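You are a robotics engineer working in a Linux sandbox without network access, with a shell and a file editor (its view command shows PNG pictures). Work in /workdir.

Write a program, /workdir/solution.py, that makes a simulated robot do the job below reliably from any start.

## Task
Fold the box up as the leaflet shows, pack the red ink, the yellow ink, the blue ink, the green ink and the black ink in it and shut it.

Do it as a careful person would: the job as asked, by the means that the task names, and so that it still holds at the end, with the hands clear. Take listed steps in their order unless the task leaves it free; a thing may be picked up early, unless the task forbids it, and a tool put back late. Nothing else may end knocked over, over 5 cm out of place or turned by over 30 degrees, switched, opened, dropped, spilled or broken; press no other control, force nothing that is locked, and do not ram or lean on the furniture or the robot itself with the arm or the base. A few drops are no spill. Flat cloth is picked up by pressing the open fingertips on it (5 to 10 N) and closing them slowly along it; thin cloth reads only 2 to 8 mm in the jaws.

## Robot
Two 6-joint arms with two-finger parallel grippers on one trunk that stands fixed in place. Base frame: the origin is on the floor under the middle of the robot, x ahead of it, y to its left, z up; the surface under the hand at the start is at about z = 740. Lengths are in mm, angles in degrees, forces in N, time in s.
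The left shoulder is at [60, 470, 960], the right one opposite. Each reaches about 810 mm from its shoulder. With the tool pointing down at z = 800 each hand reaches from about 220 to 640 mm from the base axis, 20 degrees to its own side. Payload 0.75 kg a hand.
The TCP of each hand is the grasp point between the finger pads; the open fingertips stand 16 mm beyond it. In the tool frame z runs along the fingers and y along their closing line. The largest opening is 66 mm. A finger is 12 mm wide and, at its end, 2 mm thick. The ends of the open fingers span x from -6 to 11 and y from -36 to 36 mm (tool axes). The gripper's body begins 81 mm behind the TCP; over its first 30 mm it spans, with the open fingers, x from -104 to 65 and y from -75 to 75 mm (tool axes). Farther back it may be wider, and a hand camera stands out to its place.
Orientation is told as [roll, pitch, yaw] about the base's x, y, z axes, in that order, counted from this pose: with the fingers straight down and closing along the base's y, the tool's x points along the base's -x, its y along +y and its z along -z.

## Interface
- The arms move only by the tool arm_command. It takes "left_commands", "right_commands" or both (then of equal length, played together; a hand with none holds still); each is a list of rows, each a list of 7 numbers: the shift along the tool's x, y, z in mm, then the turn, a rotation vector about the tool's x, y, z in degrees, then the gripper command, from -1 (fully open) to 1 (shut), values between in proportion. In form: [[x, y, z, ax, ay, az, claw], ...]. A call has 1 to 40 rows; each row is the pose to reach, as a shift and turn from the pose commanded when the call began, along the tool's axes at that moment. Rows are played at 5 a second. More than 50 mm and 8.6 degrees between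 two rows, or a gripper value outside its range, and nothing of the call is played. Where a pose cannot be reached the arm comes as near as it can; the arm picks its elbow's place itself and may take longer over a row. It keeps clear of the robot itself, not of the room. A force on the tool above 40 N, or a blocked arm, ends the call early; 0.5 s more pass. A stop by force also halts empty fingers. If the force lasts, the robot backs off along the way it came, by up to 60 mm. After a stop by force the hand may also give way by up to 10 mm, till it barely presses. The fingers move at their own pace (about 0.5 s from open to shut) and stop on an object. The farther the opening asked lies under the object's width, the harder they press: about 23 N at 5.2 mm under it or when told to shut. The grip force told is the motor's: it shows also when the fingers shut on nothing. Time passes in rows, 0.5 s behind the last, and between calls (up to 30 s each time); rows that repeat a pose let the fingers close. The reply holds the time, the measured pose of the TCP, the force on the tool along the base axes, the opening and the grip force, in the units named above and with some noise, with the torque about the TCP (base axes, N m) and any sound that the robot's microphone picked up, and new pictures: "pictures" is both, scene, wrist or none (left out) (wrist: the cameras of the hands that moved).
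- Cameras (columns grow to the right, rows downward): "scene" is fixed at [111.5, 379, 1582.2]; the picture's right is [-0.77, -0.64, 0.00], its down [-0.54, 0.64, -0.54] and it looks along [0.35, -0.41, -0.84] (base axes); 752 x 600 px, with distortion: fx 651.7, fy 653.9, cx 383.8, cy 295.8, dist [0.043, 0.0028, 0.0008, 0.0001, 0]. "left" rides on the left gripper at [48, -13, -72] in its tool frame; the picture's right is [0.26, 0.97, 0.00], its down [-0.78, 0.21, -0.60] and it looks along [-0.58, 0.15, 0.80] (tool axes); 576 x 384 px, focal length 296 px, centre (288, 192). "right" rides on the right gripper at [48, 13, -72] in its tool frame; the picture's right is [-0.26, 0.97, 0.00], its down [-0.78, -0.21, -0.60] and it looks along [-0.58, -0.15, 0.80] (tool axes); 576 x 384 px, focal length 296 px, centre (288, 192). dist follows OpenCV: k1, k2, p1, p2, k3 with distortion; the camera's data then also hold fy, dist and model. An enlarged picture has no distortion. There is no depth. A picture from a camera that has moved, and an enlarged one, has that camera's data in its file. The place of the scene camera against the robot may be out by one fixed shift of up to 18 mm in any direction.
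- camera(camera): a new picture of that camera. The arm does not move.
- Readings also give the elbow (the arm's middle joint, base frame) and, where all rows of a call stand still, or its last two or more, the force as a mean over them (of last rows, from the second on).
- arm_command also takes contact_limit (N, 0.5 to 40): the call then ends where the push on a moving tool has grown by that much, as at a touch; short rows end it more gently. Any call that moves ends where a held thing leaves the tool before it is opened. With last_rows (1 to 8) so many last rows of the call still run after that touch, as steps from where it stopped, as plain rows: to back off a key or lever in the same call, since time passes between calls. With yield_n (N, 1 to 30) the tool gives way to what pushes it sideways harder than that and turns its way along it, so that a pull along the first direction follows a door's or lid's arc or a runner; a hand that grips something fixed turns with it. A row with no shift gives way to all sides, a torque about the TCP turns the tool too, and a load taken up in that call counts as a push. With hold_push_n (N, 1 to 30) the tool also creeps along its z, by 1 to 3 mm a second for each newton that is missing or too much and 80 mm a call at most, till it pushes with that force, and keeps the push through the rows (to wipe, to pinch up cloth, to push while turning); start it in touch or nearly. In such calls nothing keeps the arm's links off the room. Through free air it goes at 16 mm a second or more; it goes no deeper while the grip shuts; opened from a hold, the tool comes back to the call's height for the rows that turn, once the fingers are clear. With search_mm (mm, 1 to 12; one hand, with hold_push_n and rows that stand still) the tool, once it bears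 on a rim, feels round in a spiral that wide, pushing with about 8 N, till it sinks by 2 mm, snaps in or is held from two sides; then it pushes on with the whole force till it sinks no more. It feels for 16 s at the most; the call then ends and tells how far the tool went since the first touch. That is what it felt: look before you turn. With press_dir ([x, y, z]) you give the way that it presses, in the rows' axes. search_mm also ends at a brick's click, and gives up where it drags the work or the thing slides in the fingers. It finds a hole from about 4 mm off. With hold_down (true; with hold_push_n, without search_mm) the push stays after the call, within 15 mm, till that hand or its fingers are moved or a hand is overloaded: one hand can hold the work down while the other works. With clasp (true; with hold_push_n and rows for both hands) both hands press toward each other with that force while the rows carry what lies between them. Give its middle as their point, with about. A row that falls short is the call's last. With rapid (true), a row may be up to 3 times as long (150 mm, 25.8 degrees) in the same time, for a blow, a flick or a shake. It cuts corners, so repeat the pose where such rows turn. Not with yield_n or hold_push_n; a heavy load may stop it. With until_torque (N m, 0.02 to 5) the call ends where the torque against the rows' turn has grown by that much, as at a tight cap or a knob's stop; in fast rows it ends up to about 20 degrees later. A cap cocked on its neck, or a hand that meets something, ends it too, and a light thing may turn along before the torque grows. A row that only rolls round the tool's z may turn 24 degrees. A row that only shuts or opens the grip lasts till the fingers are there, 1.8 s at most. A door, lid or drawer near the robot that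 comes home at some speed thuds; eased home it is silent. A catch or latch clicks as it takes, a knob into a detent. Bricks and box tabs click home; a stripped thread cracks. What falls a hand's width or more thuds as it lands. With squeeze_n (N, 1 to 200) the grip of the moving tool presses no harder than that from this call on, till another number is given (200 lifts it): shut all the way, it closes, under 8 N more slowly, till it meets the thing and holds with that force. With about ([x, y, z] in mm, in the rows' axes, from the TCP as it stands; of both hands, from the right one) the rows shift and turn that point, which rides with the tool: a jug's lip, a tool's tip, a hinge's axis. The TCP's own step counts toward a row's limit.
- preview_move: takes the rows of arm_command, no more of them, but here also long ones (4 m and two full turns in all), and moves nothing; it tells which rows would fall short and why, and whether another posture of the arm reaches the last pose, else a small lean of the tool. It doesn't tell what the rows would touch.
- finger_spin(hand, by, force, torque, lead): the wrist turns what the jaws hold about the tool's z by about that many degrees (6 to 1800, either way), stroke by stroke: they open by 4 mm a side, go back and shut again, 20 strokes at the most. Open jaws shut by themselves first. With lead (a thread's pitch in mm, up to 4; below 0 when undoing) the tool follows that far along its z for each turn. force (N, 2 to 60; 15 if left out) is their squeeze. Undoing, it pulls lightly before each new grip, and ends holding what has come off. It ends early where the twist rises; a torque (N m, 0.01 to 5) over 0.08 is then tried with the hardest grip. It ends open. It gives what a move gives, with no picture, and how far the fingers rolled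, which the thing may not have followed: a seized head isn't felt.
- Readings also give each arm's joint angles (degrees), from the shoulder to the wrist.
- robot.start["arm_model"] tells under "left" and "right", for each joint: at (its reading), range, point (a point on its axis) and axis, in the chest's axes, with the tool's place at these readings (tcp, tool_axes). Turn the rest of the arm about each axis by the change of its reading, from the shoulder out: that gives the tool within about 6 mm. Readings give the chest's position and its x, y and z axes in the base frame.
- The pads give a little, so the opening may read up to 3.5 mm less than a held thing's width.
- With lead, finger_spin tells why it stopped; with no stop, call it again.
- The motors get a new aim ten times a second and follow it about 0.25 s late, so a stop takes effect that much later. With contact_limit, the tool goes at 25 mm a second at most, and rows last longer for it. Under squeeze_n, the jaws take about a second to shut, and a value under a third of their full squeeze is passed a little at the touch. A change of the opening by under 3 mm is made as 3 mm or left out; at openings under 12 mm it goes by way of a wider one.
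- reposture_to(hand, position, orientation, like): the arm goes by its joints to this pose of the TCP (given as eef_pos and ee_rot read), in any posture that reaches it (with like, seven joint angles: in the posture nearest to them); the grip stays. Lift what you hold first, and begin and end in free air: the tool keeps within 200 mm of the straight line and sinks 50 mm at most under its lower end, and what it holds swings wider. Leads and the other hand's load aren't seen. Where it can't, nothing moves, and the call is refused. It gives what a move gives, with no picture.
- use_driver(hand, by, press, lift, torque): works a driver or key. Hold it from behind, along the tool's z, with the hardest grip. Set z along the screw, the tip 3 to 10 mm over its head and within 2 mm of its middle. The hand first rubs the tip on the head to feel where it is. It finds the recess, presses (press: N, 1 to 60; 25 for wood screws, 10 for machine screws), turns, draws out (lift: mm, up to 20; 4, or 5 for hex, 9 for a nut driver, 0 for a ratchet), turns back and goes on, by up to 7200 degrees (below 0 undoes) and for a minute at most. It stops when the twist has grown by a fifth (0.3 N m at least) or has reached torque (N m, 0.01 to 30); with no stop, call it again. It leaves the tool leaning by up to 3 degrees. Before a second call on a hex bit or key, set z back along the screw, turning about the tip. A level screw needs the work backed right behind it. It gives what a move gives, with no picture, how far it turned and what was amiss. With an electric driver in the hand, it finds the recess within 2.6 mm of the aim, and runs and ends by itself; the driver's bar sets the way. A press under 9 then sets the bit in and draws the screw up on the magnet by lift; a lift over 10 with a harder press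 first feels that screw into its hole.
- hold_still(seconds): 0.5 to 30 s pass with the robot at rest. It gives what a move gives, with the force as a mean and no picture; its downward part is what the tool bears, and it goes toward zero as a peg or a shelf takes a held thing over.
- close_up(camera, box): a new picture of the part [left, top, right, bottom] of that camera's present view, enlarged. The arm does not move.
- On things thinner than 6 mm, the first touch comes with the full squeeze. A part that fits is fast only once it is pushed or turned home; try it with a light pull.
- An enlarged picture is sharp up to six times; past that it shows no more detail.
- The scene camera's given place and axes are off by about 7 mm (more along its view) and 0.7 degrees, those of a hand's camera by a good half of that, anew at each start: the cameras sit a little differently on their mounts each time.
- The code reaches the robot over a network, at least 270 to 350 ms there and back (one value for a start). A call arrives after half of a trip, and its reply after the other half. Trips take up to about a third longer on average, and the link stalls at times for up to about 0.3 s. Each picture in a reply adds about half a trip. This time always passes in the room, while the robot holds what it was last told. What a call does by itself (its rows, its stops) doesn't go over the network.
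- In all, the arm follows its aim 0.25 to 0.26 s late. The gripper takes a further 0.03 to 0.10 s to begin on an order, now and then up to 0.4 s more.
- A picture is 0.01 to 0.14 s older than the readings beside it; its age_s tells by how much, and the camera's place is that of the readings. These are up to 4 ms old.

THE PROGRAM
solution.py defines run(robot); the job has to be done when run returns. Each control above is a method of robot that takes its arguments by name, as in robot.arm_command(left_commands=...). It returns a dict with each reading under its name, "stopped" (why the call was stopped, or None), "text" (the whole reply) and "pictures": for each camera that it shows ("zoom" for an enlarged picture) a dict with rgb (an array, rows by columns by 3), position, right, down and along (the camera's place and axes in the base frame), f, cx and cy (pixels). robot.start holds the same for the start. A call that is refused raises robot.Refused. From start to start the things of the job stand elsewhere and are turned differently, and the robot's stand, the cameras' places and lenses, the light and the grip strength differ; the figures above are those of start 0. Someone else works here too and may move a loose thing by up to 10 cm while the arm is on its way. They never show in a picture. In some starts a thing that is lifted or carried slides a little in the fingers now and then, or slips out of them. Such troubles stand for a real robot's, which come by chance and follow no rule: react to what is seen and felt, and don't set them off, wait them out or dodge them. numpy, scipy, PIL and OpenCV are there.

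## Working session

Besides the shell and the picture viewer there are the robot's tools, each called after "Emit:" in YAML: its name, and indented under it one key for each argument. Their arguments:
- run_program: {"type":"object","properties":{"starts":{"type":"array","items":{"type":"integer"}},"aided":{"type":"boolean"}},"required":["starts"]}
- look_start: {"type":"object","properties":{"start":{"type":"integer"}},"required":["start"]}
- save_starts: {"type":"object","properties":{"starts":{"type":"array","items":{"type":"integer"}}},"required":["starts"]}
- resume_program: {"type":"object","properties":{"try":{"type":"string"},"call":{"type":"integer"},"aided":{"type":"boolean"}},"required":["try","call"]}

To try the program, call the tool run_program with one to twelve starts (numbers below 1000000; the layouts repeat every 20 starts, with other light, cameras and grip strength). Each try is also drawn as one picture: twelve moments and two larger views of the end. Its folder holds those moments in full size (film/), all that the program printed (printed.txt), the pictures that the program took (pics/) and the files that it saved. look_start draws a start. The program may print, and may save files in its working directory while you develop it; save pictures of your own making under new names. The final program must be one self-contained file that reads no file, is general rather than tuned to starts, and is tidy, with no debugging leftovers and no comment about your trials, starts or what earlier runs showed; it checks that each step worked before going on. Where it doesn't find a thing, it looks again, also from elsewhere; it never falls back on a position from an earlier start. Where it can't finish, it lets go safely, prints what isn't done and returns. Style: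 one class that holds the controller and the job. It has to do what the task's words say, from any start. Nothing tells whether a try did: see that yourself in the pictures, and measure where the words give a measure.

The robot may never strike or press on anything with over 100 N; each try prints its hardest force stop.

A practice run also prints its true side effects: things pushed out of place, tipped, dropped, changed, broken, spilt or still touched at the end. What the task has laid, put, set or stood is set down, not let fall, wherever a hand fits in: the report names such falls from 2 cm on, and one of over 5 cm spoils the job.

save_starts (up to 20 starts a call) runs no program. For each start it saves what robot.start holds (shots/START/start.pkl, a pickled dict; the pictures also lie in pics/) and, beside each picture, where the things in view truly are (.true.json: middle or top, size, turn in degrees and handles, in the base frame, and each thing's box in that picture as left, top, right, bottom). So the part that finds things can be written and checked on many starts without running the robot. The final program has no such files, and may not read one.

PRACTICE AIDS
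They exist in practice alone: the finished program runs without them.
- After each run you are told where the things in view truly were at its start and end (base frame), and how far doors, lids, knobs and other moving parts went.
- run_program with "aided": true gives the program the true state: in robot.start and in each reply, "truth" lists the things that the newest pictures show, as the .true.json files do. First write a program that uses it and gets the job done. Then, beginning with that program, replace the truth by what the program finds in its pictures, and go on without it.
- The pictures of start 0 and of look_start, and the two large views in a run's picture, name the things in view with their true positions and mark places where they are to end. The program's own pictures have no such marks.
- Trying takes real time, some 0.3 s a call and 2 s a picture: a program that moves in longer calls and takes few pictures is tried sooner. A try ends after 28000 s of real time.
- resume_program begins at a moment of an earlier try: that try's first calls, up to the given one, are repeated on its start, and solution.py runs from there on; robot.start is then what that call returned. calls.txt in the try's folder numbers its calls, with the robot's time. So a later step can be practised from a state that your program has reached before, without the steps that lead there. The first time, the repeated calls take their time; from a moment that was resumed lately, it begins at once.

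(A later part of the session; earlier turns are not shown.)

```bash
cd /workdir/dev; cat parts/50_hold.py parts/60_fold.py
```

```text
    # ---------------------------------------------------------------- holding and sliding the box

    def at(self, local, opening=None, force=(0.0, 0.0, 0.0)):
        """A waypoint from a pose and a force in the box's frame."""
        return Waypoint(self.box @ local, opening, self.box[:3, :3] @ force)

    def station(self, name):
        return pose(turn(2, 180), [*STATIONS[name], self.table])

    def obstacles(self, skip=None, panels=True):
        """A search tree over the robot's stand, the leaflet, the pots and the box's standing panels."""
        leaning = shift(*self.leaflet, self.table) @ pose(turn(1, 25))
        parts = [block((100, -500, 800), (182, 400, 835), 14), apply(leaning, block((-4, -520, 0), (-4, 8, 330), 10))]
        for name, panel in panel_poses(self.angles).items() if panels else ():
            cells = np.argwhere(PANEL_MAP[::3, ::3] == list(PANELS).index(name))[:, ::-1] * 3 - MAP_CENTRE
            points = apply(panel, np.c_[cells, np.full(len(cells), CARD / 2)])
            parts.append(apply(self.box, points[points[:, 2] > 6]))
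        ring = np.array([heading(a, 0) * r + z * UP for a in range(0, 360, 12) for r, z in ((POT_RADIUS, 10), (POT_RADIUS, POT_HEIGHT), (12, POT_HEIGHT))])
        parts += [spot + ring for colour, spot in self.inks.items() if colour != skip]
        return cKDTree(np.vstack(parts))

    def hold(self, hand, spot, attitude, force):
        """Presses the shut fingertips on a flat part of the box."""
        touch = shift(*spot, CARD + 2) @ attitude
        if self.holding[hand] != spot:
            self.travel(hand, self.box @ shift(z=70) @ touch, 0.0)
            self.check_box()
            self.holding[hand] = spot
            self.move(hand, self.at(shift(z=20) @ touch), step=16)
            self.move(hand, self.at(touch), self.at(touch, force=(0, 0, force[2])), step=8)
        self.lean_on(hand, force)

    def lean_on(self, hand, force):
        self.move(hand, Waypoint(self.target(hand), None, self.box[:3, :3] @ force))

    def let_go(self, hand):
        """Lifts a hand straight up off the box, if it holds it."""
        if self.holding[hand] == "wall":
            self.move(hand, self.target(hand))
            self.grip(hand, 26, 4)
        if self.holding[hand]:
            self.move(hand, self.target(hand), self.rise(hand, 20), step=10)
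            self.move(hand, self.rise(hand, 60), self.rise(hand, 120))
        self.holding[hand] = None

    def stand_by(self):
        self.travel("right", self.within_reach("right", self.box @ shift(40, 140, 150) @ facing(270, 65, 0)), FULL_OPEN, 130)

    def slide(self, hands, goal, force=12.0):
        """Drags the box to a pose with the hands that hold it down."""
        spots = {h: apply(inverse(self.box), self.where(h)[:3, 3]) for h in hands}
        lag = {h: np.zeros(3) for h in hands}
        for _ in range(3):
            plans = {}
            for hand in hands:
                here = self.target(hand)
                end = np.r_[(apply(goal, spots[hand]) + lag[hand])[:2], here[2, 3]]
                pull = 5.0 * unit(end - here[:3, 3] + 1e-6)
                plans[hand] = [Waypoint(here, None, -force * UP)]
                plans[hand] += [Waypoint(pose(here[:3, :3], p), None, pull - force * UP) for p in np.linspace(here[:3, 3], end, 11)[1:]]
                plans[hand].append(Waypoint(plans[hand][-1].pose, None, -force * UP))
            self.play({h: self.plan(h, plans[h], 40.0) for h in hands})
            short = {h: (apply(goal, spots[h]) - self.where(h)[:3, 3]) * [1, 1, 0] for h in hands}
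            if max(np.linalg.norm(v) for v in short.values()) < 4.0:
                break
            lag = {h: np.clip(lag[h] + short[h], -12, 12) for h in hands}
        self.box = shift(*-np.mean(list(short.values()), 0)) @ goal

    def dragging_attitude(self, hand, spot, goal):
        """The steepest roomy attitude, in the box's frame, at which a hand can hold a spot all the way to a goal; or None."""
        tree, shape, options = self.obstacles(panels=False), hand_shape(0.0), []
        inward = -np.sign(self.shoulder[hand][1])
        for azimuth, dip in product(range(100, 20, -15), (60, 54, 48, 42, 36)):
            attitude = facing(inward * azimuth, dip)
            poses = [shift(*apply(blend(self.box, goal, s), [*spot, CARD])) @ attitude for s in (0.0, 0.5, 1.0)]
            if all(self.at_ease(hand, p) and self.at_ease(hand, shift(z=70) @ p) for p in poses):
                room = min(clearance(tree, p, shape, 20.0) for p in poses)
                options.append((room + 0.2 * dip + 0.03 * azimuth, pose(self.box[:3, :3].T) @ attitude))
        return max(options, key=lambda option: option[0])[1] if options else None

    def plan_drag(self, station):
        """How far toward a station the box can be dragged in one go, and each hand's spot and attitude for that."""
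        for spots, share in product(({"left": (0, -140), "right": (0, 130)}, {"right": (0, 20)}, {"left": (0, -50)}), (1.0, 0.5)):
            goal = blend(self.box, station, share)
            if len(spots) == 1:
                goal[:3, :3] = self.box[:3, :3]
            holds = {hand: (spot, self.dragging_attitude(hand, spot, goal)) for hand, spot in spots.items()}
            if all(attitude is not None for _, attitude in holds.values()):
                return goal, holds
        raise OutOfReach("no hand reaches the box")

    def lies_at(self, name, slack=14.0):
        way = inverse(self.box) @ self.station(name)
        return np.linalg.norm(way[:2, 3]) < slack and abs(yaw_of(way)) < slack / 3.0

    def bring(self, name):
        """Drags the box with both hands to a station, with its front to the left."""
        for _ in range(4):
            if self.lies_at(name):
                return
            self.stand_by()
            self.let_go("left")
            goal, holds = self.plan_drag(self.station(name))
            for hand, (spot, attitude) in holds.items():
                self.hold(hand, spot, attitude, (0, 0, -11))
            self.slide(list(holds), goal, 11.0)
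            self.let_go("right")
            self.let_go("left")
            self.find_box()
        if not self.lies_at(name, 25.0):
            raise GiveUp("the box does not slide to its place")

    # ---------------------------------------------------------------- folding the tray

    def scoop(self, hand, name, station, width, attitude, top, pry, setting, sway=0.0):
        """Pries a flat panel off the table with one finger, bends it past its place and lets the crease set."""
        _, origin, way, _ = PANELS[name]
        frame = pose(np.column_stack([[*way, 0], np.cross(UP, [*way, 0]), UP]), [*np.where(np.abs(way) > 0, origin, station), 0])
        lever, radius = 2.0 + 150.0 / width, width - 15

        def point(x, z, push=0.0, lift=0.0):
            leaning = turn(frame[:3, 1], sway * ramp(z, 60.0, 85.0))
            return self.at(pose(leaning, apply(frame, [x, 0, z])) @ attitude, FULL_OPEN, frame[:3, :3] @ [-push, 0, lift])

        def arc(distance, angle, inward=0.0, onward=0.0):
            c, s = np.cos(np.radians(angle)), np.sin(np.radians(angle))
            return point(distance * c, low + distance * s, inward * c + onward * s, onward * c - inward * s)

        self.travel(hand, point(width + 14, 50).pose, FULL_OPEN)
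        self.check_box()
        self.move(hand, point(width + 9, 8), point(width + 9, 0, lift=-2), step=9)
        low = (inverse(self.box) @ self.where(hand) @ inverse(attitude))[2, 3]
        self.trace(hand, "down", frame, attitude)
        if self.angles.get(name, 0.0) < 12:
            self.move(hand, point(width + 9, low, 2, -3), point(width - 1, low, 4, -3), point(width - 1, low, 13, -3), step=3)
            self.trace(hand, "in", frame, attitude)
            self.move(hand, *[arc(width - 1, a, 13, min(lever, 0.5 * a)) for a in np.linspace(0, pry, int(pry / 2.2))], step=6)
            self.trace(hand, "pried", frame, attitude)
            self.wait(1.5)
            self.move(hand, arc(width, pry - 2), arc(width + 10, pry - 6), point(width + 8, 8), point(width + 8, low + 1), step=9)
            self.trace(hand, "popped", frame, attitude)
        self.move(hand, point(width - 4, low + 1, 1), point(width - 5, low + 1, 4), step=5)
        self.trace(hand, "under", frame, attitude)
        self.move(hand, *[arc(np.interp(a, [0, 50], [width - 6, radius]), a, np.interp(a, [30, 70, 105, 130], [5, 0, 0, 4]),
                              lever * np.interp(a, [70, 130], [1, 1.6])) for a in np.linspace(7, top, int(top / 7))], step=12)
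        self.trace(hand, "top", frame, attitude)
        self.wait(setting)
        self.move(hand, *[arc(radius, a) for a in np.linspace(top, 90, 5)], point(0.8 * radius, radius + 4), point(0.9 * radius, radius + 37), step=14)
        self.move(hand, self.rise(hand, 130))
        self.find_box(name)

    def fold_side(self, side):
        """Stands a side up with the right hand while the left holds the floor down."""
        name = SIDES[side] + " side"
        if self.holding["left"] == (15, -50) and not self.lies_at(name):
            self.slide(["left"], self.station(name), 13.0)
            self.find_box()
        self.bring(name)
        if not self.holding["left"]:
            self.stand_by()
        self.hold("left", (15, -50), facing(100, 53, 90), (7 * side, 0, -22))
        if side < 0:
            self.scoop("right", name, 30, 48.3, scooping((-1, 0), 15, 0, -1), 146, 26, 15)
        else:
            self.scoop("right", name, 52, 48.3, scooping((1, 0), 12, 3, -1, 15), 148, 26, 15)

    def hold_for_ears(self, side):
        spot = (-30, -160) if side > 0 else (45, -160)
        self.bring("near side" if side > 0 else "far ears")
        if self.holding["left"] != spot:
            self.stand_by()
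        self.hold("left", spot, facing(80, 50, -90), (0, 0, -16))

    def fold_ear(self, side, end):
        """Sweeps an ear round into the box with a fingertip of the right hand, low down, and lets the crease set."""
        wall, ear = SIDES[side] + " side", f"{SIDES[side]} {ENDS[end]} ear"
        finger, opening, top = 1 if side < 0 < end else -1, 34.0, 140.0

        def point(angle, push=0.0, gap=0.0, lift=0.0):
            panel = panel_poses({wall: np.interp(angle, [0, 70], [min(self.angles[wall], 82), 76]), ear: angle})[ear]
            facing_panel = panel_poses({wall: 80.0, ear: np.clip(angle, 15, 125)})[ear]
            attitude = pose(facing_panel[:3, :3]) @ aim([0, 0, 0], [-side, 0, 0.1], [0, 0, finger]) @ shift(y=finger * opening / 2)
            return self.at(shift(*apply(panel, [side * 104.0, end * 112.0, -gap - 1.0]) + lift * UP) @ attitude, opening, push * panel[:3, 2])

        self.hold_for_ears(side)
        self.travel("right", point(0, gap=16, lift=55).pose, opening, 110)
        self.check_box()
        self.move("right", point(0, gap=16, lift=50), point(0, gap=12), point(0, gap=2), *[point(a, 3) for a in np.linspace(10, 40, 4)], step=10)
        self.move("right", *[point(a, 3) for a in np.linspace(50, top, 10)], step=12)
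        self.trace("right", "ear")
        self.wait(SETTING_TIME)
        self.move("right", *[point(a) for a in np.linspace(top - 15, 85, 4)], point(85, gap=14), point(85, gap=14, lift=60), step=16)
        self.move("right", self.rise("right", 130))
        self.find_box(ear, wall)

    def nudge_side(self, side):
        """Pushes a side upright, so that it comes to rest as high as its crease lets it."""
        attitude = scooping((side, 0), 12, 0, -1)
        self.hold_for_ears(side)
        self.travel("right", self.box @ shift(side * 128, 0, 36) @ attitude, FULL_OPEN)
        self.move("right", self.at(shift(side * 91, 0, 36) @ attitude, None, (-3 * side, 0, 0)), step=8)
        self.trace("right", "nudged")
        self.wait(2)
        self.move("right", self.at(shift(side * 115, 0, 36) @ attitude), self.rise("right", 120), step=12)
        self.find_box(SIDES[side] + " side")

    def raise_front(self):
        """Scoops the front wall up with the left hand while the right holds the floor down."""
        if self.angles.get("front wall", 0.0) < 5:
            self.bring("front wall")
        if self.holding["right"] != (0, 20):
            self.travel("left", self.box @ shift(0, -200, 130) @ facing(90, 60), FULL_OPEN)
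        self.hold("right", (0, 20), facing(270, 48, 90), (0, -5, -18))
        self.scoop("left", "front wall", 0, 101.7, scooping((0, -1), 17, 0, -1), 88, 36, SETTING_TIME, 18)

    def straddle(self, y, z, opening, lean=0.0, force=(0.0, 0.0, 0.0)):
        """A waypoint for the left hand astride the front wall, from the place of its inner fingertip."""
        return self.at(shift(48, y, z) @ scooping((0, -1), lean, 0, -1, 0, opening) @ shift(y=opening), opening, force)

    def jaws(self, wall, top, inner, lean, opening, push, gap=0.0):
        """A waypoint with the left hand's inner fingertip on the inner wall, for the three creases' angles."""
        panel = panel_poses({"front wall": wall, "wall top": top, "inner wall": inner})["inner wall"]
        return self.straddle(*apply(panel, [0, -157.0, -gap])[1:], opening, lean, push * panel[:3, 2])

    def roll_front(self):
        """Rolls the front wall over the ears between the left hand's fingers and wipes it down till its tabs click."""
        roll = ("front wall", "wall top", "inner wall")
        if self.holding["right"] != (0, 20):
            self.travel("left", self.box @ shift(0, -200, 150) @ facing(90, 60), FULL_OPEN)
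        self.hold("right", (0, 20), facing(270, 48, 90), (0, 0, -12))
        if not self.lies_at("roll"):
            self.slide(["right"], self.station("roll"))
        self.lean_on("right", (0, -4, -18))
        wall, top, inner = [self.angles.get(name, 0.0) for name in roll]
        first = (wall, top, inner, np.interp(top + inner, [0, 40], [40, 28]), 30, 0, 6)
        self.travel("left", shift(y=40) @ self.jaws(*first).pose, 30, 140)
        self.check_box()
        self.move("left", self.jaws(*first), step=8)
        self.clicks = 0
        if top < 25:
            self.move("left", *[self.jaws(*w) for w in BENDING if w[0] > wall + 4], step=6)
            self.trace("left", "bent")
            self.wait(4)
            self.move("left", *[self.jaws(*w) for w in EASING], step=10)
            self.trace("left", "eased")
            top = inner = 0.0
        self.move("left", *[self.jaws(*w) for w in ROLLING if w[1] + w[2] > top + inner or w[0] > 82], step=6)
        self.trace("left", "rolled")
        attitude, self.holding["right"] = facing(275, 48, 90), (0, 62)
        self.move("right", self.target("right"), *[self.at(shift(0, y, z) @ attitude) for y, z in ((40, 15), (62, 12), (62, 5))],
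                  self.at(shift(0, 62, 5) @ attitude, None, (0, 0, -12)), step=10)
        self.holding["left"] = "wall"
        self.move("left", *[self.straddle(*w) for w in PINCHING], step=5)
        self.wait(2)
        self.trace("left", "pinched")
        for _ in range(3):
            for force in (10, 16, 22):
                if not self.clicks:
                    self.move("left", self.straddle(-67, 5, 2, 0, (0, -5, -force)))
                    self.wait(1)
                    self.trace("left", f"wiped {force}")
            if self.clicks:
                break
            self.move("left", self.straddle(-67, 5, 2), self.straddle(-58, 7, 20), self.straddle(-58, 14, 20), self.straddle(-66, 14, 2), step=5)
            self.wait(1)
        self.let_go("left")
        self.let_go("right")
        if self.clicks:
            self.angles.update(LOCKED)
            self.set_creases = set(LOCKED) - {"front wall"}
        self.find_box(*roll[:1 if self.clicks else 3])
        self.set_creases = set(LOCKED) if self.clicks and self.angles.get("front wall", 0.0) > 82 else set()
```

```bash
cd /workdir/dev; cat parts/65_lid.py parts/70_pack.py parts/75_shut.py parts/90_job.py parts/tail.py
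```

```text
    # ---------------------------------------------------------------- folding the lid

    def carry_box(self, goal, tilt=0.0):
        """The waypoint at which the left hand, pinching the front wall, has the box at this pose, tipped forward by `tilt`."""
        return Waypoint(goal @ hinge([0, -73, 0], 0, tilt) @ self.wall_grip, None, (0.0, 0.0, -5.0))

    def hold_tray(self):
        """Pinches the front wall with the left hand and draws the box to the station for the lid."""
        if self.holding["left"] != "wall":
            if self.angles.get("back wall", 0.0) < 15:
                self.stand_by()
            grip = self.straddle(-57, 10, 24).pose
            self.travel("left", self.raised("left", grip, 75), 24)
            self.check_box()
            self.move("left", self.straddle(-57, 58, 24), self.straddle(-57, 10, 24), step=10)
            self.holding["left"] = "wall"
            self.move("left", *[self.straddle(-67.5, 10, 0)] * 3, step=5)
            if not 4.0 < self.reading["left_opening"] < 15.0:
                raise GiveUp("the left hand has missed the front wall")
            self.find_box()
        self.wall_grip = inverse(self.box) @ self.target("left")
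        if not self.lies_at("lid", 8.0):
            self.move("left", self.carry_box(self.station("lid")), step=8)
            self.box = self.station("lid")
            self.find_box()
            self.wall_grip = inverse(self.box) @ self.target("left")
        self.move("left", self.carry_box(self.box))

    def raise_lid(self):
        """Tips the tray so that the lid leaves the table, and sweeps the lid up from below."""
        def hook(angle, radius=200.0):
            c, s = np.cos(np.radians(angle)), np.sin(np.radians(angle))
            return self.at(shift(0, 71.5 + radius * c, radius * s) @ facing(270, np.interp(angle, [15, 100], [38, 72]), 0), 0.0)

        self.hold_tray()
        start = self.angles.get("back wall", 0.0)
        self.travel("right", self.box @ shift(0, 325, 40) @ facing(270, 38, 0), 0.0, 120 + 2 * start)
        if start < 15:
            self.move("left", self.carry_box(self.box, 19), step=6)
        self.move("right", self.at(shift(0, 310, 14) @ facing(270, 38, 0)), hook(4, 190), hook(12, 195), step=12)
        self.trace("right", "under")
        self.play({"left": self.plan("left", [self.carry_box(self.box)], 6), "right": self.plan("right", [hook(a) for a in (16, 20, 25)], 8)})
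        radius = 200.0 if self.angles.get("flap", 0.0) < 20 else 165.0
        self.move("right", *[hook(a, radius) for a in np.linspace(32, 100, 11)])
        self.trace("right", "100")
        self.wait(SETTING_TIME)
        self.move("right", *[hook(a, radius) for a in np.linspace(92, 45, 7)], hook(42, 260))
        self.angles.setdefault("lid", -1.0)
        self.find_box("back wall")

    def on_panel(self, name, angles, point, along, opening):
        """A waypoint with the fingers on either face of a panel, for the creases' angles."""
        panel = panel_poses({**self.angles, **angles})[name]
        return self.at(panel @ aim([*point, CARD / 2], [*along, 0], UP), opening)

    def pinch_panel(self, name, point):
        """Takes a panel of the raised lid between the right hand's fingers, coming from beyond the flap."""
        self.hold_tray()
        self.swing("right", point(self.angles.get(name, 0.0), 44, -80 if "wing" in name else -45).pose, 44)
        self.check_box()
        start = self.angles.get(name, 0.0)
        self.move("right", point(start, 44, -20), point(start, 44), step=14)
        self.grip("right", 0, 4)
        self.trace("right", "gripped")
        return start

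    def fold_wing(self, side):
        """Pinches a wing of the raised lid and turns it about its crease."""
        name, top = SIDES[side] + " wing", 156.0

        def point(angle, opening, depth=19.0):
            lean = np.radians(30.0 * angle / top)
            way = np.array([-side * np.sin(lean), -np.cos(lean)])
            wall = self.angles["back wall"] + (side < 0) * np.interp(angle, [85, top], [0, 18])
            return self.on_panel(name, {name: angle, "back wall": wall}, [side * 110, 220] + (depth - 19.0) * way, way, opening)

        start = self.pinch_panel(name, point)
        self.move("right", *[point(a, 0) for a in np.linspace(10, top, 15) if a > start])
        self.trace("right", "top")
        self.wait(SETTING_TIME + 5)
        self.move("right", *[point(a, 0) for a in np.linspace(top - 10, 90, 5)])
        self.move("right", point(90, 20), point(90, 20), point(90, 20, -80), step=16)
        self.angles[name] = 85.0
        self.find_box("back wall", name)

    def fold_flap(self):
        """Pinches the flap and turns it about its crease while the lid sinks back."""
        top = 125.0

        def point(angle, opening, depth=20.0, wall=None):
            if wall is None:
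                wall = np.interp(angle, [self.angles.get("flap", 0.0), top], [self.angles["back wall"], 18.0])
            return self.on_panel("flap", {"flap": angle, "back wall": wall}, [0, 294 - depth], [0, -1], opening)

        start = self.pinch_panel("flap", point)
        self.move("right", *[point(a, 0) for a in np.linspace(10, top, 13) if a > start])
        self.trace("right", "top")
        self.wait(SETTING_TIME + 5)
        self.move("right", *[point(a, 0, wall=w) for a, w in np.linspace((top - 10, 22), (72, 45), 5)])
        self.move("right", point(72, 24, wall=45), point(72, 24, wall=45), point(72, 24, -40, 45), step=16)
        self.angles["flap"] = 70.0
        self.find_box("back wall", "flap")

    # ---------------------------------------------------------------- moving the inks

    def pot_grips(self, hand, spot, tree, opening):
        """For each lean of the hand, the roomiest pose that holds a pot standing on `spot`, and its room."""
        shape, grips = hand_shape(opening), {}
        outward = np.degrees(np.arctan2(*(spot - self.shoulder[hand])[1::-1]))
        for lean in (0, 10, 20, 30, 35, 40, 45, 50):
            for swivel in range(-90, 91, 10):
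                grip = shift(*spot + 7 * UP) @ facing(outward + swivel, 90 - lean)
                if self.at_ease(hand, grip) and self.at_ease(hand, shift(z=65) @ grip):
                    room = clearance(tree, grip, shape, 10.0) - 0.02 * abs(swivel) - 0.06 * lean
                    if room > grips.get(lean, (-9,))[0]:
                        grips[lean] = room, grip
        return grips

    def plan_carry(self, colour, goal, hands):
        """The room, the hand and the two poses that are best for taking a pot to a goal; None if no hand reaches both."""
        tree, options = self.obstacles(colour), []
        for hand in hands:
            take, put = self.pot_grips(hand, self.inks[colour], tree, 56.0), self.pot_grips(hand, goal, tree, 50.0)
            options += [(min(take[lean][0], put[lean][0]) - 3.0 * (hand == "right"), hand, take[lean][1], put[lean][1]) for lean in take if lean in put]
        return max(options, key=lambda option: option[0], default=None)

    def has_pot(self, hand):
        return 30.0 < self.reading[hand + "_opening"] < 47.0

    def set_down(self, hand, put):
        self.move(hand, shift(z=18) @ put, step=14)
        self.move(hand, put, step=7)
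        self.grip(hand, 50, 3)
        self.move(hand, shift(z=30) @ put, self.rise(hand, 75), step=14)

    def look_at_pot(self, hand, colour, grip):
        """Looks at a pot from above its grip, and from elsewhere if it is not there. Tells how far it was from its known place."""
        known = self.inks[colour]
        self.travel(hand, self.raised(hand, grip @ shift(z=-75), 75), FULL_OPEN, 95)
        self.wait(0.5)
        if colour not in self.note_inks([self.hand_view(hand)]):
            self.survey_inks([colour])
            return np.inf
        return np.linalg.norm(self.inks[colour] - known)

    def carry(self, colour, goal, hands=HANDS):
        """Takes a pot to a goal, low over the table."""
        for _ in range(3):
            plan = self.plan_carry(colour, goal, hands)
            if plan is None:
                raise OutOfReach(f"no hand reaches both the {colour} ink and its place")
            _, hand, take, put = plan
            self.log("carry", colour, hand, round(plan[0], 1), take[:3, 3], put[:3, 3], take[:3, 2])
            self.park(OTHER[hand])
            if self.look_at_pot(hand, colour, take) < 10.0:
                break
        else:
            raise GiveUp(f"the {colour} ink is not where it was seen")
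        take[:2, 3] = self.inks[colour][:2]
        high = HIGH_CARRY if self.in_box(goal) or self.in_box(take[:3, 3]) else LOW_CARRY
        over = lambda m, z: pose(m[:3, :3], [*m[:2, 3], self.table + 7 + z])
        opening = FULL_OPEN if clearance(self.obstacles(colour), take, hand_shape(FULL_OPEN), 9.0) > 6.0 else 55.0
        self.move(hand, Waypoint(over(take, high), opening), over(take, 30), take, step=12)
        self.grip(hand, 0, 5)
        self.trace(hand, "took")
        try:
            if not self.has_pot(hand):
                raise GiveUp(f"the {colour} ink was missed")
            way = max(np.linalg.norm(put[:2, 3] - take[:2, 3]), 1.0)
            self.move(hand, over(take, LOW_CARRY), step=12)
            self.glide(hand, [over(blend(take, put, max(0.0, 1 - left / way)), z)[:3, 3] for left, z in ((190.0, LOW_CARRY), (150.0, high))], over(put, high))
            if not self.has_pot(hand):
                raise GiveUp(f"the {colour} ink has slipped")
            self.set_down(hand, put)
        except GiveUp:
            if self.has_pot(hand):
                self.move(hand, self.rise(hand, 7 + high), over(take, high), step=14)
                self.set_down(hand, take)
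            raise
        self.inks[colour] = goal
        self.look_at_pot(hand, colour, put)

    def room_map(self):
        """For each place on the table map, how far a pot there would stand from where the box and the fingers must go."""
        def distance(shapes):
            zone = np.ones(TABLE_MAP.shape[:2], np.uint8)
            for box, outline in shapes:
                cells = (apply(box, np.c_[outline, 0 * outline[:, 0]]) - TABLE_MAP[0, 0])[:, 1::-1] / MAP_STEP
                cv2.fillPoly(zone, [np.round(cells).astype(np.int32)], 0)
            return MAP_STEP * cv2.distanceTransform(zone, cv2.DIST_L2, 5) - POT_RADIUS

        outlines = {"near side": np.maximum(OUTLINE, [-112, -999]), "roll": PANELS["floor"][3], "lid": PANELS["floor"][3]}
        stations = [(self.station(name), outlines.get(name, OUTLINE)) for name in STATIONS]
        return np.minimum(distance(stations) - 24.0, distance([(blend(self.box, stations[0][0], s), OUTLINE) for s in np.linspace(0, 1, 9)]) - 3.0)

    def in_the_way(self, colour):
        """Whether a pot stands where the box is to be folded."""
        row, column = np.clip((self.inks[colour] - TABLE_MAP[0, 0])[:2] / MAP_STEP, 0, np.array(self.bare.shape) - 1).astype(int)
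        return self.room_map()[row, column] < 0

    def put_aside(self, colour):
        """Moves a pot to a bare place on the table, out of the way."""
        free = (cv2.distanceTransform(self.bare, cv2.DIST_L2, 5) * MAP_STEP > POT_RADIUS + 9) & (self.room_map() > 6)
        places = TABLE_MAP[free & (TABLE_MAP[..., 0] > 240) & (TABLE_MAP[..., 0] < 590) & (TABLE_MAP[..., 1] > 0)] + self.table * UP
        spacing = cKDTree([spot for other, spot in self.inks.items() if other != colour]).query(places)[0]
        cost = np.linalg.norm(places - self.inks[colour], axis=1) + 0.3 * np.abs(places[:, 1] - 110) + 8.0 * np.maximum(72 - spacing, 0)
        cost[spacing < 50] = np.inf
        while np.isfinite(cost).any():
            place = places[cost.argmin()]
            if self.plan_carry(colour, place, HANDS):
                return self.carry(colour, place)
            cost[np.linalg.norm(places - place, axis=1) < 40] = np.inf
        raise GiveUp(f"there is no free place for the {colour} ink")

    def pack(self, colour):
        """Puts a pot on its seat in the box."""
        if self.holding["left"]:
            self.park("right")
            self.hold_tray()
            self.let_go("left")
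            self.travel("left", self.box @ shift(0, -70, 130) @ facing(90, 65), FULL_OPEN)
        self.find_box()
        seat = apply(self.box, [*SEATS[INKS.index(colour)], CARD])
        self.carry(colour, seat)
        self.log("packed", colour, self.inks[colour] - seat)
        if np.linalg.norm(self.inks[colour] - seat) < 8.0:
            self.packed.add(colour)

    # ---------------------------------------------------------------- shutting

    def behind_lid(self, wall, lid, gap=0.0, push=0.0, radius=None):
        """A waypoint with the right hand's upper fingertip on the lid's outside, for the creases' angles."""
        usual, dip, opening = [np.interp(wall + lid, [42, 96, 154], row) for row in ((116, 75, 48), (22, 35, 47), (36, 60, 64))]
        panel = panel_poses({"back wall": wall, "lid": lid})["lid"]
        tip = apply(panel, [0, 119.5 + (radius or usual), -gap - 1.0])
        return self.at(shift(*tip) @ facing(270, dip, 90) @ shift(y=-opening / 2), opening, push * panel[:3, 2])

    def on_flap(self, wall, lid, flap, gap=0.0, push=0.0):
        """A waypoint with the left hand's fingertips on the flap's outside."""
        panel = panel_poses({"back wall": wall, "lid": lid, "flap": flap})["flap"]
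        return self.at(shift(*apply(panel, [0, 277.0, -gap - 2.0])) @ facing(90, 36, 0), 50.0, (0, push, 0))

    def shut(self):
        """Pushes the lid over with the right hand, while the left backs the box and then tucks the flap in."""
        backing = lambda y, z: self.at(shift(0, y, z) @ facing(90, 36, 0), 50.0)
        if not self.lies_at("lid", 20.0):
            self.hold_tray()
        self.travel("left", backing(-95, 50).pose, 50.0)
        wall, lid = self.angles["back wall"], self.angles["lid"]
        start = self.behind_lid(wall, lid, 16, radius=170)
        self.park("right")
        self.travel("right", start.pose, start.opening)
        self.check_box()
        self.move("left", backing(-88, 38), backing(-76.5, 38), step=8)
        self.move("right", self.behind_lid(wall, lid, 10), self.behind_lid(wall + 6, lid), step=12)
        upright = max(lid, 8.0)
        self.move("right", *[self.behind_lid(*w) for w in np.linspace((min(wall + 12, 88), lid), (88, upright), 8)], step=16)
        self.trace("right", "up")
        self.move("right", *[self.behind_lid(88, a, 0, 3) for a in np.linspace(upright, 66, 6)[1:]], step=8)
        self.trace("right", "ajar")
        self.angles.update({"back wall": 87.0, "lid": 64.0})
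        self.find_box()
        wall, lid, flap = [self.angles[name] for name in ("back wall", "lid", "flap")]
        self.move("left", backing(-100, 50), backing(-105, 90), self.on_flap(wall, lid, flap, 16), self.on_flap(wall, lid, flap, 2), step=14)
        self.trace("left", "at flap")
        for lower, bend in ((lid + 2, 90), (lid + 5, 108), (80, 104)):
            self.play({"left": self.plan("left", [self.on_flap(wall, lower, bend, 0, 5)], 4),
                       "right": self.plan("right", [self.behind_lid(88, 66 + lower - lid, 0, 3)], 4)})
            self.trace("left", f"tuck {lower:.0f} {bend}")
        self.move("left", backing(-100, 85), step=10)
        self.trace("left", "off")
        self.move("right", self.behind_lid(88, 90, 0, 9), step=4)
        self.trace("right", "down")
        self.wait(5)
        self.move("right", self.behind_lid(88, 90, 15), self.rise("right", 140))
        self.move("left", backing(-130, 130))
        self.wait(3)
        self.angles.update({"back wall": 88.0, "lid": 92.0, "flap": 88.0})
        self.find_box("lid")

    # ---------------------------------------------------------------- the job

    def open_steps(self):
        """The steps that are still to do, in the leaflet's order: what each is, and the method and arguments that do it."""
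        angle = lambda name: self.angles.get(name, 0.0)
        if not self.set_creases:
            if angle("front wall") < 10:
                yield from ((f"put the {colour} ink aside", self.put_aside, colour) for colour in INKS if self.in_the_way(colour))
                yield from ((f"stand the {SIDES[side]} side up", self.fold_side, side) for side in (-1, 1) if angle(SIDES[side] + " side") < 60)
                for side in (1, -1):
                    yield from ((f"fold the {SIDES[side]} {ENDS[end]} ear in", self.fold_ear, side, end)
                                for end in (side, -side) if angle(f"{SIDES[side]} {ENDS[end]} ear") < 70)
                    if angle(SIDES[side] + " side") < 77:
                        yield f"straighten the {SIDES[side]} side", self.nudge_side, side
            if angle("front wall") < 33:
                yield "raise the front wall", self.raise_front
            yield "roll the front wall in till it clicks", self.roll_front
        wings = [side for side in (1, -1) if angle(SIDES[side] + " wing") < 72]
        if angle("back wall") < (36 if wings else 20):
            yield "raise the back wall", self.raise_lid
        yield from ((f"fold the {SIDES[side]} wing in", self.fold_wing, side) for side in wings)
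        if angle("flap") < 55:
            yield "fold the flap", self.fold_flap
        yield from ((f"pack the {colour} ink", self.pack, colour) for colour in INKS if colour not in self.packed)
        if angle("back wall") + angle("lid") < 174:
            yield "shut the lid", self.shut

    def free_hands(self):
        """Opens both hands a little and lifts them off whatever they touch."""
        for hand in HANDS:
            for opening in (26.0, 45.0, FULL_OPEN):
                try:
                    self.move(hand, self.target(hand))
                    self.grip(hand, max(opening, self.opening[hand], self.reading[hand + "_opening"] + 8), 4)
                    self.move(hand, self.rise(hand, 150), step=12)
                    self.anchor(hand)
                    break
                except (GiveUp, self.robot.Refused):
                    continue
            self.holding[hand] = None

    def take_stock(self):
        """Finds the box, its creases and the pots again after a step went wrong."""
        self.free_hands()
        for hand in HANDS:
            self.park(hand)
        loose = [name for name in CREASES if name in self.angles and name not in self.set_creases]
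        for hand, y in (("left", -150), ("right", 200)):
            self.travel(hand, self.within_reach(hand, self.box @ shift(0, y, 260) @ facing(90 * np.sign(-y), 55)), FULL_OPEN)
        self.find_box(*loose)
        self.note_inks([self.hand_view("left"), self.scene_view()])

    def work(self):
        for hand in HANDS:
            self.anchor(hand)
            self.park(hand)
        self.calibrate()
        self.find_leaflet(self.scene_view())
        self.survey_inks()
        self.carry_on()

    def carry_on(self):
        tries, troubled = Counter(), False
        while True:
            what, method, *arguments = ("find the box again", self.take_stock) if troubled else next(self.open_steps(), (None, None))
            if what is None:
                return
            tries[what] += 1
            if tries[what] > (25 if troubled else 5):
                raise GiveUp(f"could not {what}")
            self.begin(what)
            try:
                method(*arguments)
                troubled = False
            except (GiveUp, self.robot.Refused) as trouble:
                print(f"Trying to {what}: {trouble}")
                troubled = True

    def run(self):
        try:
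            self.work()
        except (GiveUp, self.robot.Refused) as reason:
            left = [step[0] for step in self.open_steps()] if len(self.inks) == len(INKS) else ["the whole job"]
            print(f"Stopped: {reason}. Not done: {'; '.join(left)}.")
        self.free_hands()cat: parts/tail.py: No such file or directory
```

```bash
cd /workdir/dev; cat parts/20_cam.py parts/30_calib.py
```

```text
    # ---------------------------------------------------------------- cameras

    @staticmethod
    def camera_pose(picture):
        u, _, v = np.linalg.svd(np.column_stack([picture["right"], picture["down"], picture["along"]]))
        return pose(u @ v, picture["position"])

    @staticmethod
    def project(view, points, camera=None):
        """Pixels and depths of points in a view."""
        p = apply(inverse(view["pose"] if camera is None else camera), points)
        depth = np.maximum(p[..., 2], 1.0)
        x, y = p[..., 0] / depth, p[..., 1] / depth
        if "dist" in view:
            k1, k2, p1, p2, k3 = view["dist"]
            r = np.minimum(x * x + y * y, 1.0)
            scale = 1 + r * (k1 + r * (k2 + r * k3))
            x, y = x * scale + 2 * p1 * x * y + p2 * (r + 2 * x * x), y * scale + p1 * (r + 2 * y * y) + 2 * p2 * x * y
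        return np.stack([view["cx"] + view["f"] * x, view["cy"] + view.get("fy", view["f"]) * y], -1), p[..., 2]

    @staticmethod
    def sample(image, pixels, order=1):
        return map_coordinates(image, [pixels[..., 1] - 0.5, pixels[..., 0] - 0.5], order=order, mode="nearest")

    @staticmethod
    def lookup(image, pixels):
        """All channels of an image at pixels, given as an array of rows of points."""
        if not pixels.size:
            return np.zeros(pixels.shape[:-1] + image.shape[2:], np.float32)
        return cv2.remap(image, np.clip(pixels - 0.5, -9, 9000).astype(np.float32), None, cv2.INTER_LINEAR, borderValue=(0, 0, 1, 0))

    def develop(self, camera, view):
        """Balances a picture's colours on the green table and marks card, table and robot in it."""
        level = np.log(gaussian_filter(view["rgb"].astype(np.float32), (0.8, 0.8, 0)) + 6.0)
        tint = level - level[..., 1:2]
        green = (tint[..., 0] < -0.06) & (tint[..., 0] > -0.35) & (np.abs(tint[..., 2] + 0.12) < 0.2) & (level[..., 1] > 4.5)
        if green.mean() > self.balance[camera][0]:
            self.balance[camera] = green.mean(), (np.median(tint[green], 0) - TABLE_TINT).astype(np.float32)
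        view["level"] = level = level - self.balance[camera][1]
        red, blue, light = level[..., 0] - level[..., 1], level[..., 2] - level[..., 1], level.mean(2)
        robot = (light < 4.45) & (blue > -0.22) & (red > -0.08) | (light < 3.55)
        robot = cv2.morphologyEx(robot.astype(np.uint8), cv2.MORPH_OPEN, np.ones((7, 7)))
        if camera in HANDS:
            for side in (-1, 1):
                corners = [(x, side * (view["opening"] / 2 + y), -back) for back in (0, 72)
                           for x in (-4.8 - 0.35 * back, 4.8 + 0.3 * back) for y in (0.09 * back, 2.7 + 0.31 * back)]
                pixels = self.project(view, corners, inverse(self.tool[camera]) @ self.mount[camera])[0]
                cv2.fillConvexPoly(robot, cv2.convexHull(pixels.astype(np.int32)), 1)
        robot = cv2.dilate(robot, np.ones((5, 5)))
        card = ramp(red, -0.08, 0.1) * ramp(blue, -0.05, -0.11) * (1 - robot)
        table = ramp(red, -0.06, -0.1) * (light > 3.9) * (1 - robot)
        view["clues"] = np.dstack([card, light, robot, table]).astype(np.float32)
        return view

    def hand_view(self, hand):
        """A picture from a hand at rest, with the camera's calibrated pose."""
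        reply = self.robot.camera(camera=hand)
        if hand + "_eef_pos" in reply:
            self.note(reply)
        q = self.read_joints(hand)
        return self.develop(hand, dict(reply["pictures"][hand], hand=hand, joints=q, opening=self.reading[hand + "_opening"],
                                       pose=self.links(hand, q + self.offset[hand])[2] @ self.mount[hand]))

    def scene_view(self, points=None):
        """The scene camera's picture, enlarged to the given points if there are any."""
        if points is None:
            return self.develop("scene", dict(self.robot.camera(camera="scene")["pictures"]["scene"], pose=self.scene_pose))
        pixels, _ = self.project(self.scene, points, self.scene_pose)
        low = np.clip(pixels.min(0), 0, [700, 550]).astype(int)
        high = np.clip(pixels.max(0), low + 50, [752, 600]).astype(int)
        reply = self.robot.close_up(camera="scene", box=[*map(int, low), *map(int, high)])
        return self.develop("scene", dict(reply["pictures"]["zoom"], pose=self.scene_pose))

    def in_picture(self, view, pixels, depth):
        rows, columns = view["rgb"].shape[:2]
        return (depth > 20) & np.all((pixels > 3) & (pixels < [columns - 3, rows - 3]), -1)

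    # ---------------------------------------------------------------- calibration on the flat blank

    def match_outline(self, view, camera, box, reach):
        """Finds the blank's edges within `reach` pixels of where they are expected."""
        points, normals = edge_points([OUTLINE] + SLOTS, 5.0)
        pixels, depth = self.project(view, apply(box, points), camera)
        along = self.project(view, apply(box, points + np.cross(UP, normals)), camera)[0] - pixels
        out = along[:, ::-1] * [-1, 1] / np.maximum(np.linalg.norm(along, axis=1, keepdims=True), 1e-6)
        steps = np.arange(-reach, reach + 0.1, 0.25)
        probes = pixels[:, None] + out[:, None] * steps[:, None]
        image = np.exp(view["level"][..., 0]) if reach < 6 else 300.0 * (view["level"][..., 0] - view["level"][..., 1])
        drop = self.sample(image, probes - 0.7 * out[:, None]) - self.sample(image, probes + 0.7 * out[:, None])
        drop[self.lookup(view["clues"], probes)[..., 2] > 0] = 0
        best = drop.argmax(1)
        seen = self.in_picture(view, pixels, depth) & (self.lookup(view["clues"], pixels[None])[0, :, 2] == 0)
        found = seen & (drop.max(1) > 8) & (best > 0) & (best < len(steps) - 1)
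        return points[found], (pixels + out * steps[best][:, None])[found], out[found], seen.sum()

    def edge_errors(self, view, camera, box, match):
        points, pixels, out, _ = match
        return ((self.project(view, apply(box, points), camera)[0] - pixels) * out).sum(1)

    def fit_camera(self, view, box, search):
        """The camera pose at which the flat blank looks as in the view, and the share of its edges that agree."""
        points, normals = edge_points([OUTLINE], 8.0, 20.0)
        probes = apply(box, [points - 7 * normals, points + 7 * normals])
        cardness = gaussian_filter(view["clues"][..., 0] - view["clues"][..., 3], 3.0)

        def contrast(trial):
            pixels, depth = self.project(view, probes, trial)
            inner, outer = self.lookup(cardness, pixels)
            return (inner - outer)[self.in_picture(view, pixels, depth).all(0)].sum()

        grid = np.linspace(-search, search, 15)
        camera = max((view["pose"] @ small_pose([0, 0, 0, a, b, c]) for a in grid for b in grid for c in grid[1::3]), key=contrast)
        for reach in (16, 12, 8, 8, 5, 3, 2):
            match = self.match_outline(view, camera, box, reach)
            fit = least_squares(lambda x: np.r_[self.edge_errors(view, camera @ small_pose(x), box, match), x / [10, 10, 10, 3, 3, 3]],
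                                np.zeros(6), loss="cauchy", f_scale=max(0.5, reach / 5))
            camera = camera @ small_pose(fit.x)
        good = np.abs(fit.fun[:-6]) < 1.0
        return camera, tuple(part[good] for part in match[:3]) + (match[3],), good.sum() / max(match[3], 60)

    def fit_fingers(self, views, camera):
        """The camera's pose in the fingertips' frame, from the open fingers' silhouette."""
        image = np.max([v["rgb"] for v in views], axis=(0, 3)).astype(np.float32)
        image = cv2.resize(image, None, fx=4, fy=4, interpolation=cv2.INTER_CUBIC)
        low, high = cv2.erode(image, np.ones((25, 25))), cv2.dilate(image, np.ones((25, 25)))
        finger = ((image < np.where(high - low > 50, (low + high) / 2, 85)) & (low < 70)).astype(np.uint8)
        distance = (cv2.distanceTransform(1 - finger, cv2.DIST_L2, 0) - cv2.distanceTransform(finger, cv2.DIST_L2, 0)) / 4
        points = []
        for side in (-1, 1):
            for back in np.linspace(1, 20, 10):
                points += [(4.78 + 0.246 * back, side * (35.68 + 0.296 * back), -back),
                           (-4.78 - 0.353 * back, side * (33 + 0.095 * back), -back)]
            points += [(x, side * 33, 0) for x in np.linspace(-3.8, 3.8, 10)]
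        x = np.zeros(3)
        for scale in (10, 3, 0.5):
            x = least_squares(lambda v: self.sample(distance, 4 * self.project(views[0], points, shift(*v) @ camera)[0]),
                              x, loss="soft_l1", f_scale=scale).x
        return shift(*x) @ camera

    def solve_calibration(self, views, blank, mounts, on_tips):
        """Sets the joint offsets, the camera mounts and the blank's pose that explain all views; gives the error in pixels."""
        def unpack(x):
            arms = {h: (x[12 * i:12 * i + 6], mounts[h] @ small_pose(x[12 * i + 6:12 * i + 12])) for i, h in enumerate(HANDS)}
            return arms, blank @ small_pose([*x[24:27], 0, 0, x[27]])

        def errors(x):
            arms, box = unpack(x)
            parts = [x / spread]
            for view in views:
                offset, mount = arms[view["hand"]]
                parts.append(0.15 * self.edge_errors(view, self.links(view["hand"], view["joints"] + offset)[2] @ mount, box, view["match"]))
            return np.concatenate(parts)

        spread = np.r_[np.tile([1, 1.5, 1.5, 3, 3, 4, 1, 1, 1, 0.5, 0.5, 0.5], 2), 25, 25, 1, 4]
        fit = least_squares(errors, np.zeros(len(spread)), method="lm")
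        arms, self.box = unpack(fit.x)
        for hand, (offset, mount) in arms.items():
            self.offset[hand], self.mount[hand], self.tool[hand] = offset, mount, mount @ inverse(on_tips[hand])
        return np.sqrt(np.mean(fit.fun[len(spread):] ** 2)) / 0.15

    def find_blank(self):
        """Searches the table for the flat blank with the scene camera, and failing that with each hand's camera."""
        middle = pose(turn(2, 180), [400, -160, self.table])
        for hand in (None, "right", "left"):
            if hand:
                azimuth = -np.sign(self.shoulder[hand][1]) * 65.0
                self.travel(hand, shift(*middle[:3, 3] - 300 * heading(azimuth, 70)) @ facing(azimuth, 50), FULL_OPEN)
                self.wait(0.5)
            view = self.hand_view(hand) if hand else self.scene_view()
            self.box = self.fit_box([view], self.search_pose([view], middle, {}, 198, 57, 9), {}, {})[0]
            if hand:
                self.park(hand)
            if self.fit_camera(view, self.box, 3)[2] > 0.6:
                return
        raise GiveUp("the flat box cannot be found")

    def view_blank(self, hand, swivel, dip, roll, distance):
        """A picture of the blank from one side, with its edges matched if they can be."""
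        side = -np.sign(self.shoulder[hand][1])
        centre = apply(self.box, [0, 30 * side - 10, 0])
        outward = np.degrees(np.arctan2(*(centre - self.shoulder[hand])[1::-1]))
        tree, shape = self.obstacles(), hand_shape(FULL_OPEN)
        for back, ease in sorted(product(range(0, 160, 15), (1.0, 0.75, 0.5, 0.25)), key=lambda option: option[0] - 150 * option[1]):
            target = facing(outward + side * swivel * ease, dip + 15 * (1 - ease), side * roll * ease)
            target[:3, 3] = centre - distance * unit(target[:3, :3] @ [-0.35, 0, 1]) - back * heading(outward, 0)
            target = self.raised(hand, target, 85)
            if self.at_ease(hand, target) and clearance(tree, target, shape, 40) > 35:
                self.swing(hand, target)
                break
        self.wait(0.5)
        view = self.hand_view(hand)
        _, view["match"], view["share"] = self.fit_camera(view, self.box, 6 if self.offset[hand].any() else 12)
        return view

    def calibrate(self):
        """Learns where the fingertips and all three cameras truly are, from pictures of the flat blank."""
        mounts = dict(self.mount)
        on_tips = {h: inverse(self.tool[h]) @ mounts[h] for h in HANDS}
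        for _ in range(3):
            self.find_blank()
            blank, views = self.box, []
            before = inverse(self.fit_camera(self.scene_view(), blank, 3)[0]) @ blank
            for hand in HANDS:
                self.offset[hand], pictures = np.zeros(6), []
                for lookout in BLANK_LOOKOUTS:
                    pictures.append(self.view_blank(hand, *lookout))
                    if pictures[-1]["share"] > 0.5:
                        views.append(pictures[-1])
                        self.solve_calibration(views, blank, mounts, on_tips)
                self.park(hand)
                on_tips[hand] = self.fit_fingers(pictures, on_tips[hand])
                mounts[hand] = NOMINAL_TOOL @ on_tips[hand]
            if min(sum(view["hand"] == h for view in views) for h in HANDS) < 4:
                continue
            error = self.solve_calibration(views, blank, mounts, on_tips)
            camera, _, share = self.fit_camera(self.scene_view(apply(self.box, np.c_[1.3 * OUTLINE, 0 * OUTLINE[:, 0]])), self.box, 3)
            moved = inverse(before) @ inverse(camera) @ self.box
            self.log("calibration", error, share, [round(v["share"], 2) for v in views], moved[:3, 3], rotation_vector(moved), self.offset, self.box[:3, 3])
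            if error < 3.0 and share > 0.6 and np.linalg.norm(moved[:2, 3]) < 4.0 and abs(yaw_of(moved)) < 1.5:
                self.scene_pose, self.table = camera, self.box[2, 3]
                return
        raise GiveUp("the cameras do not agree on where the box lies")
```

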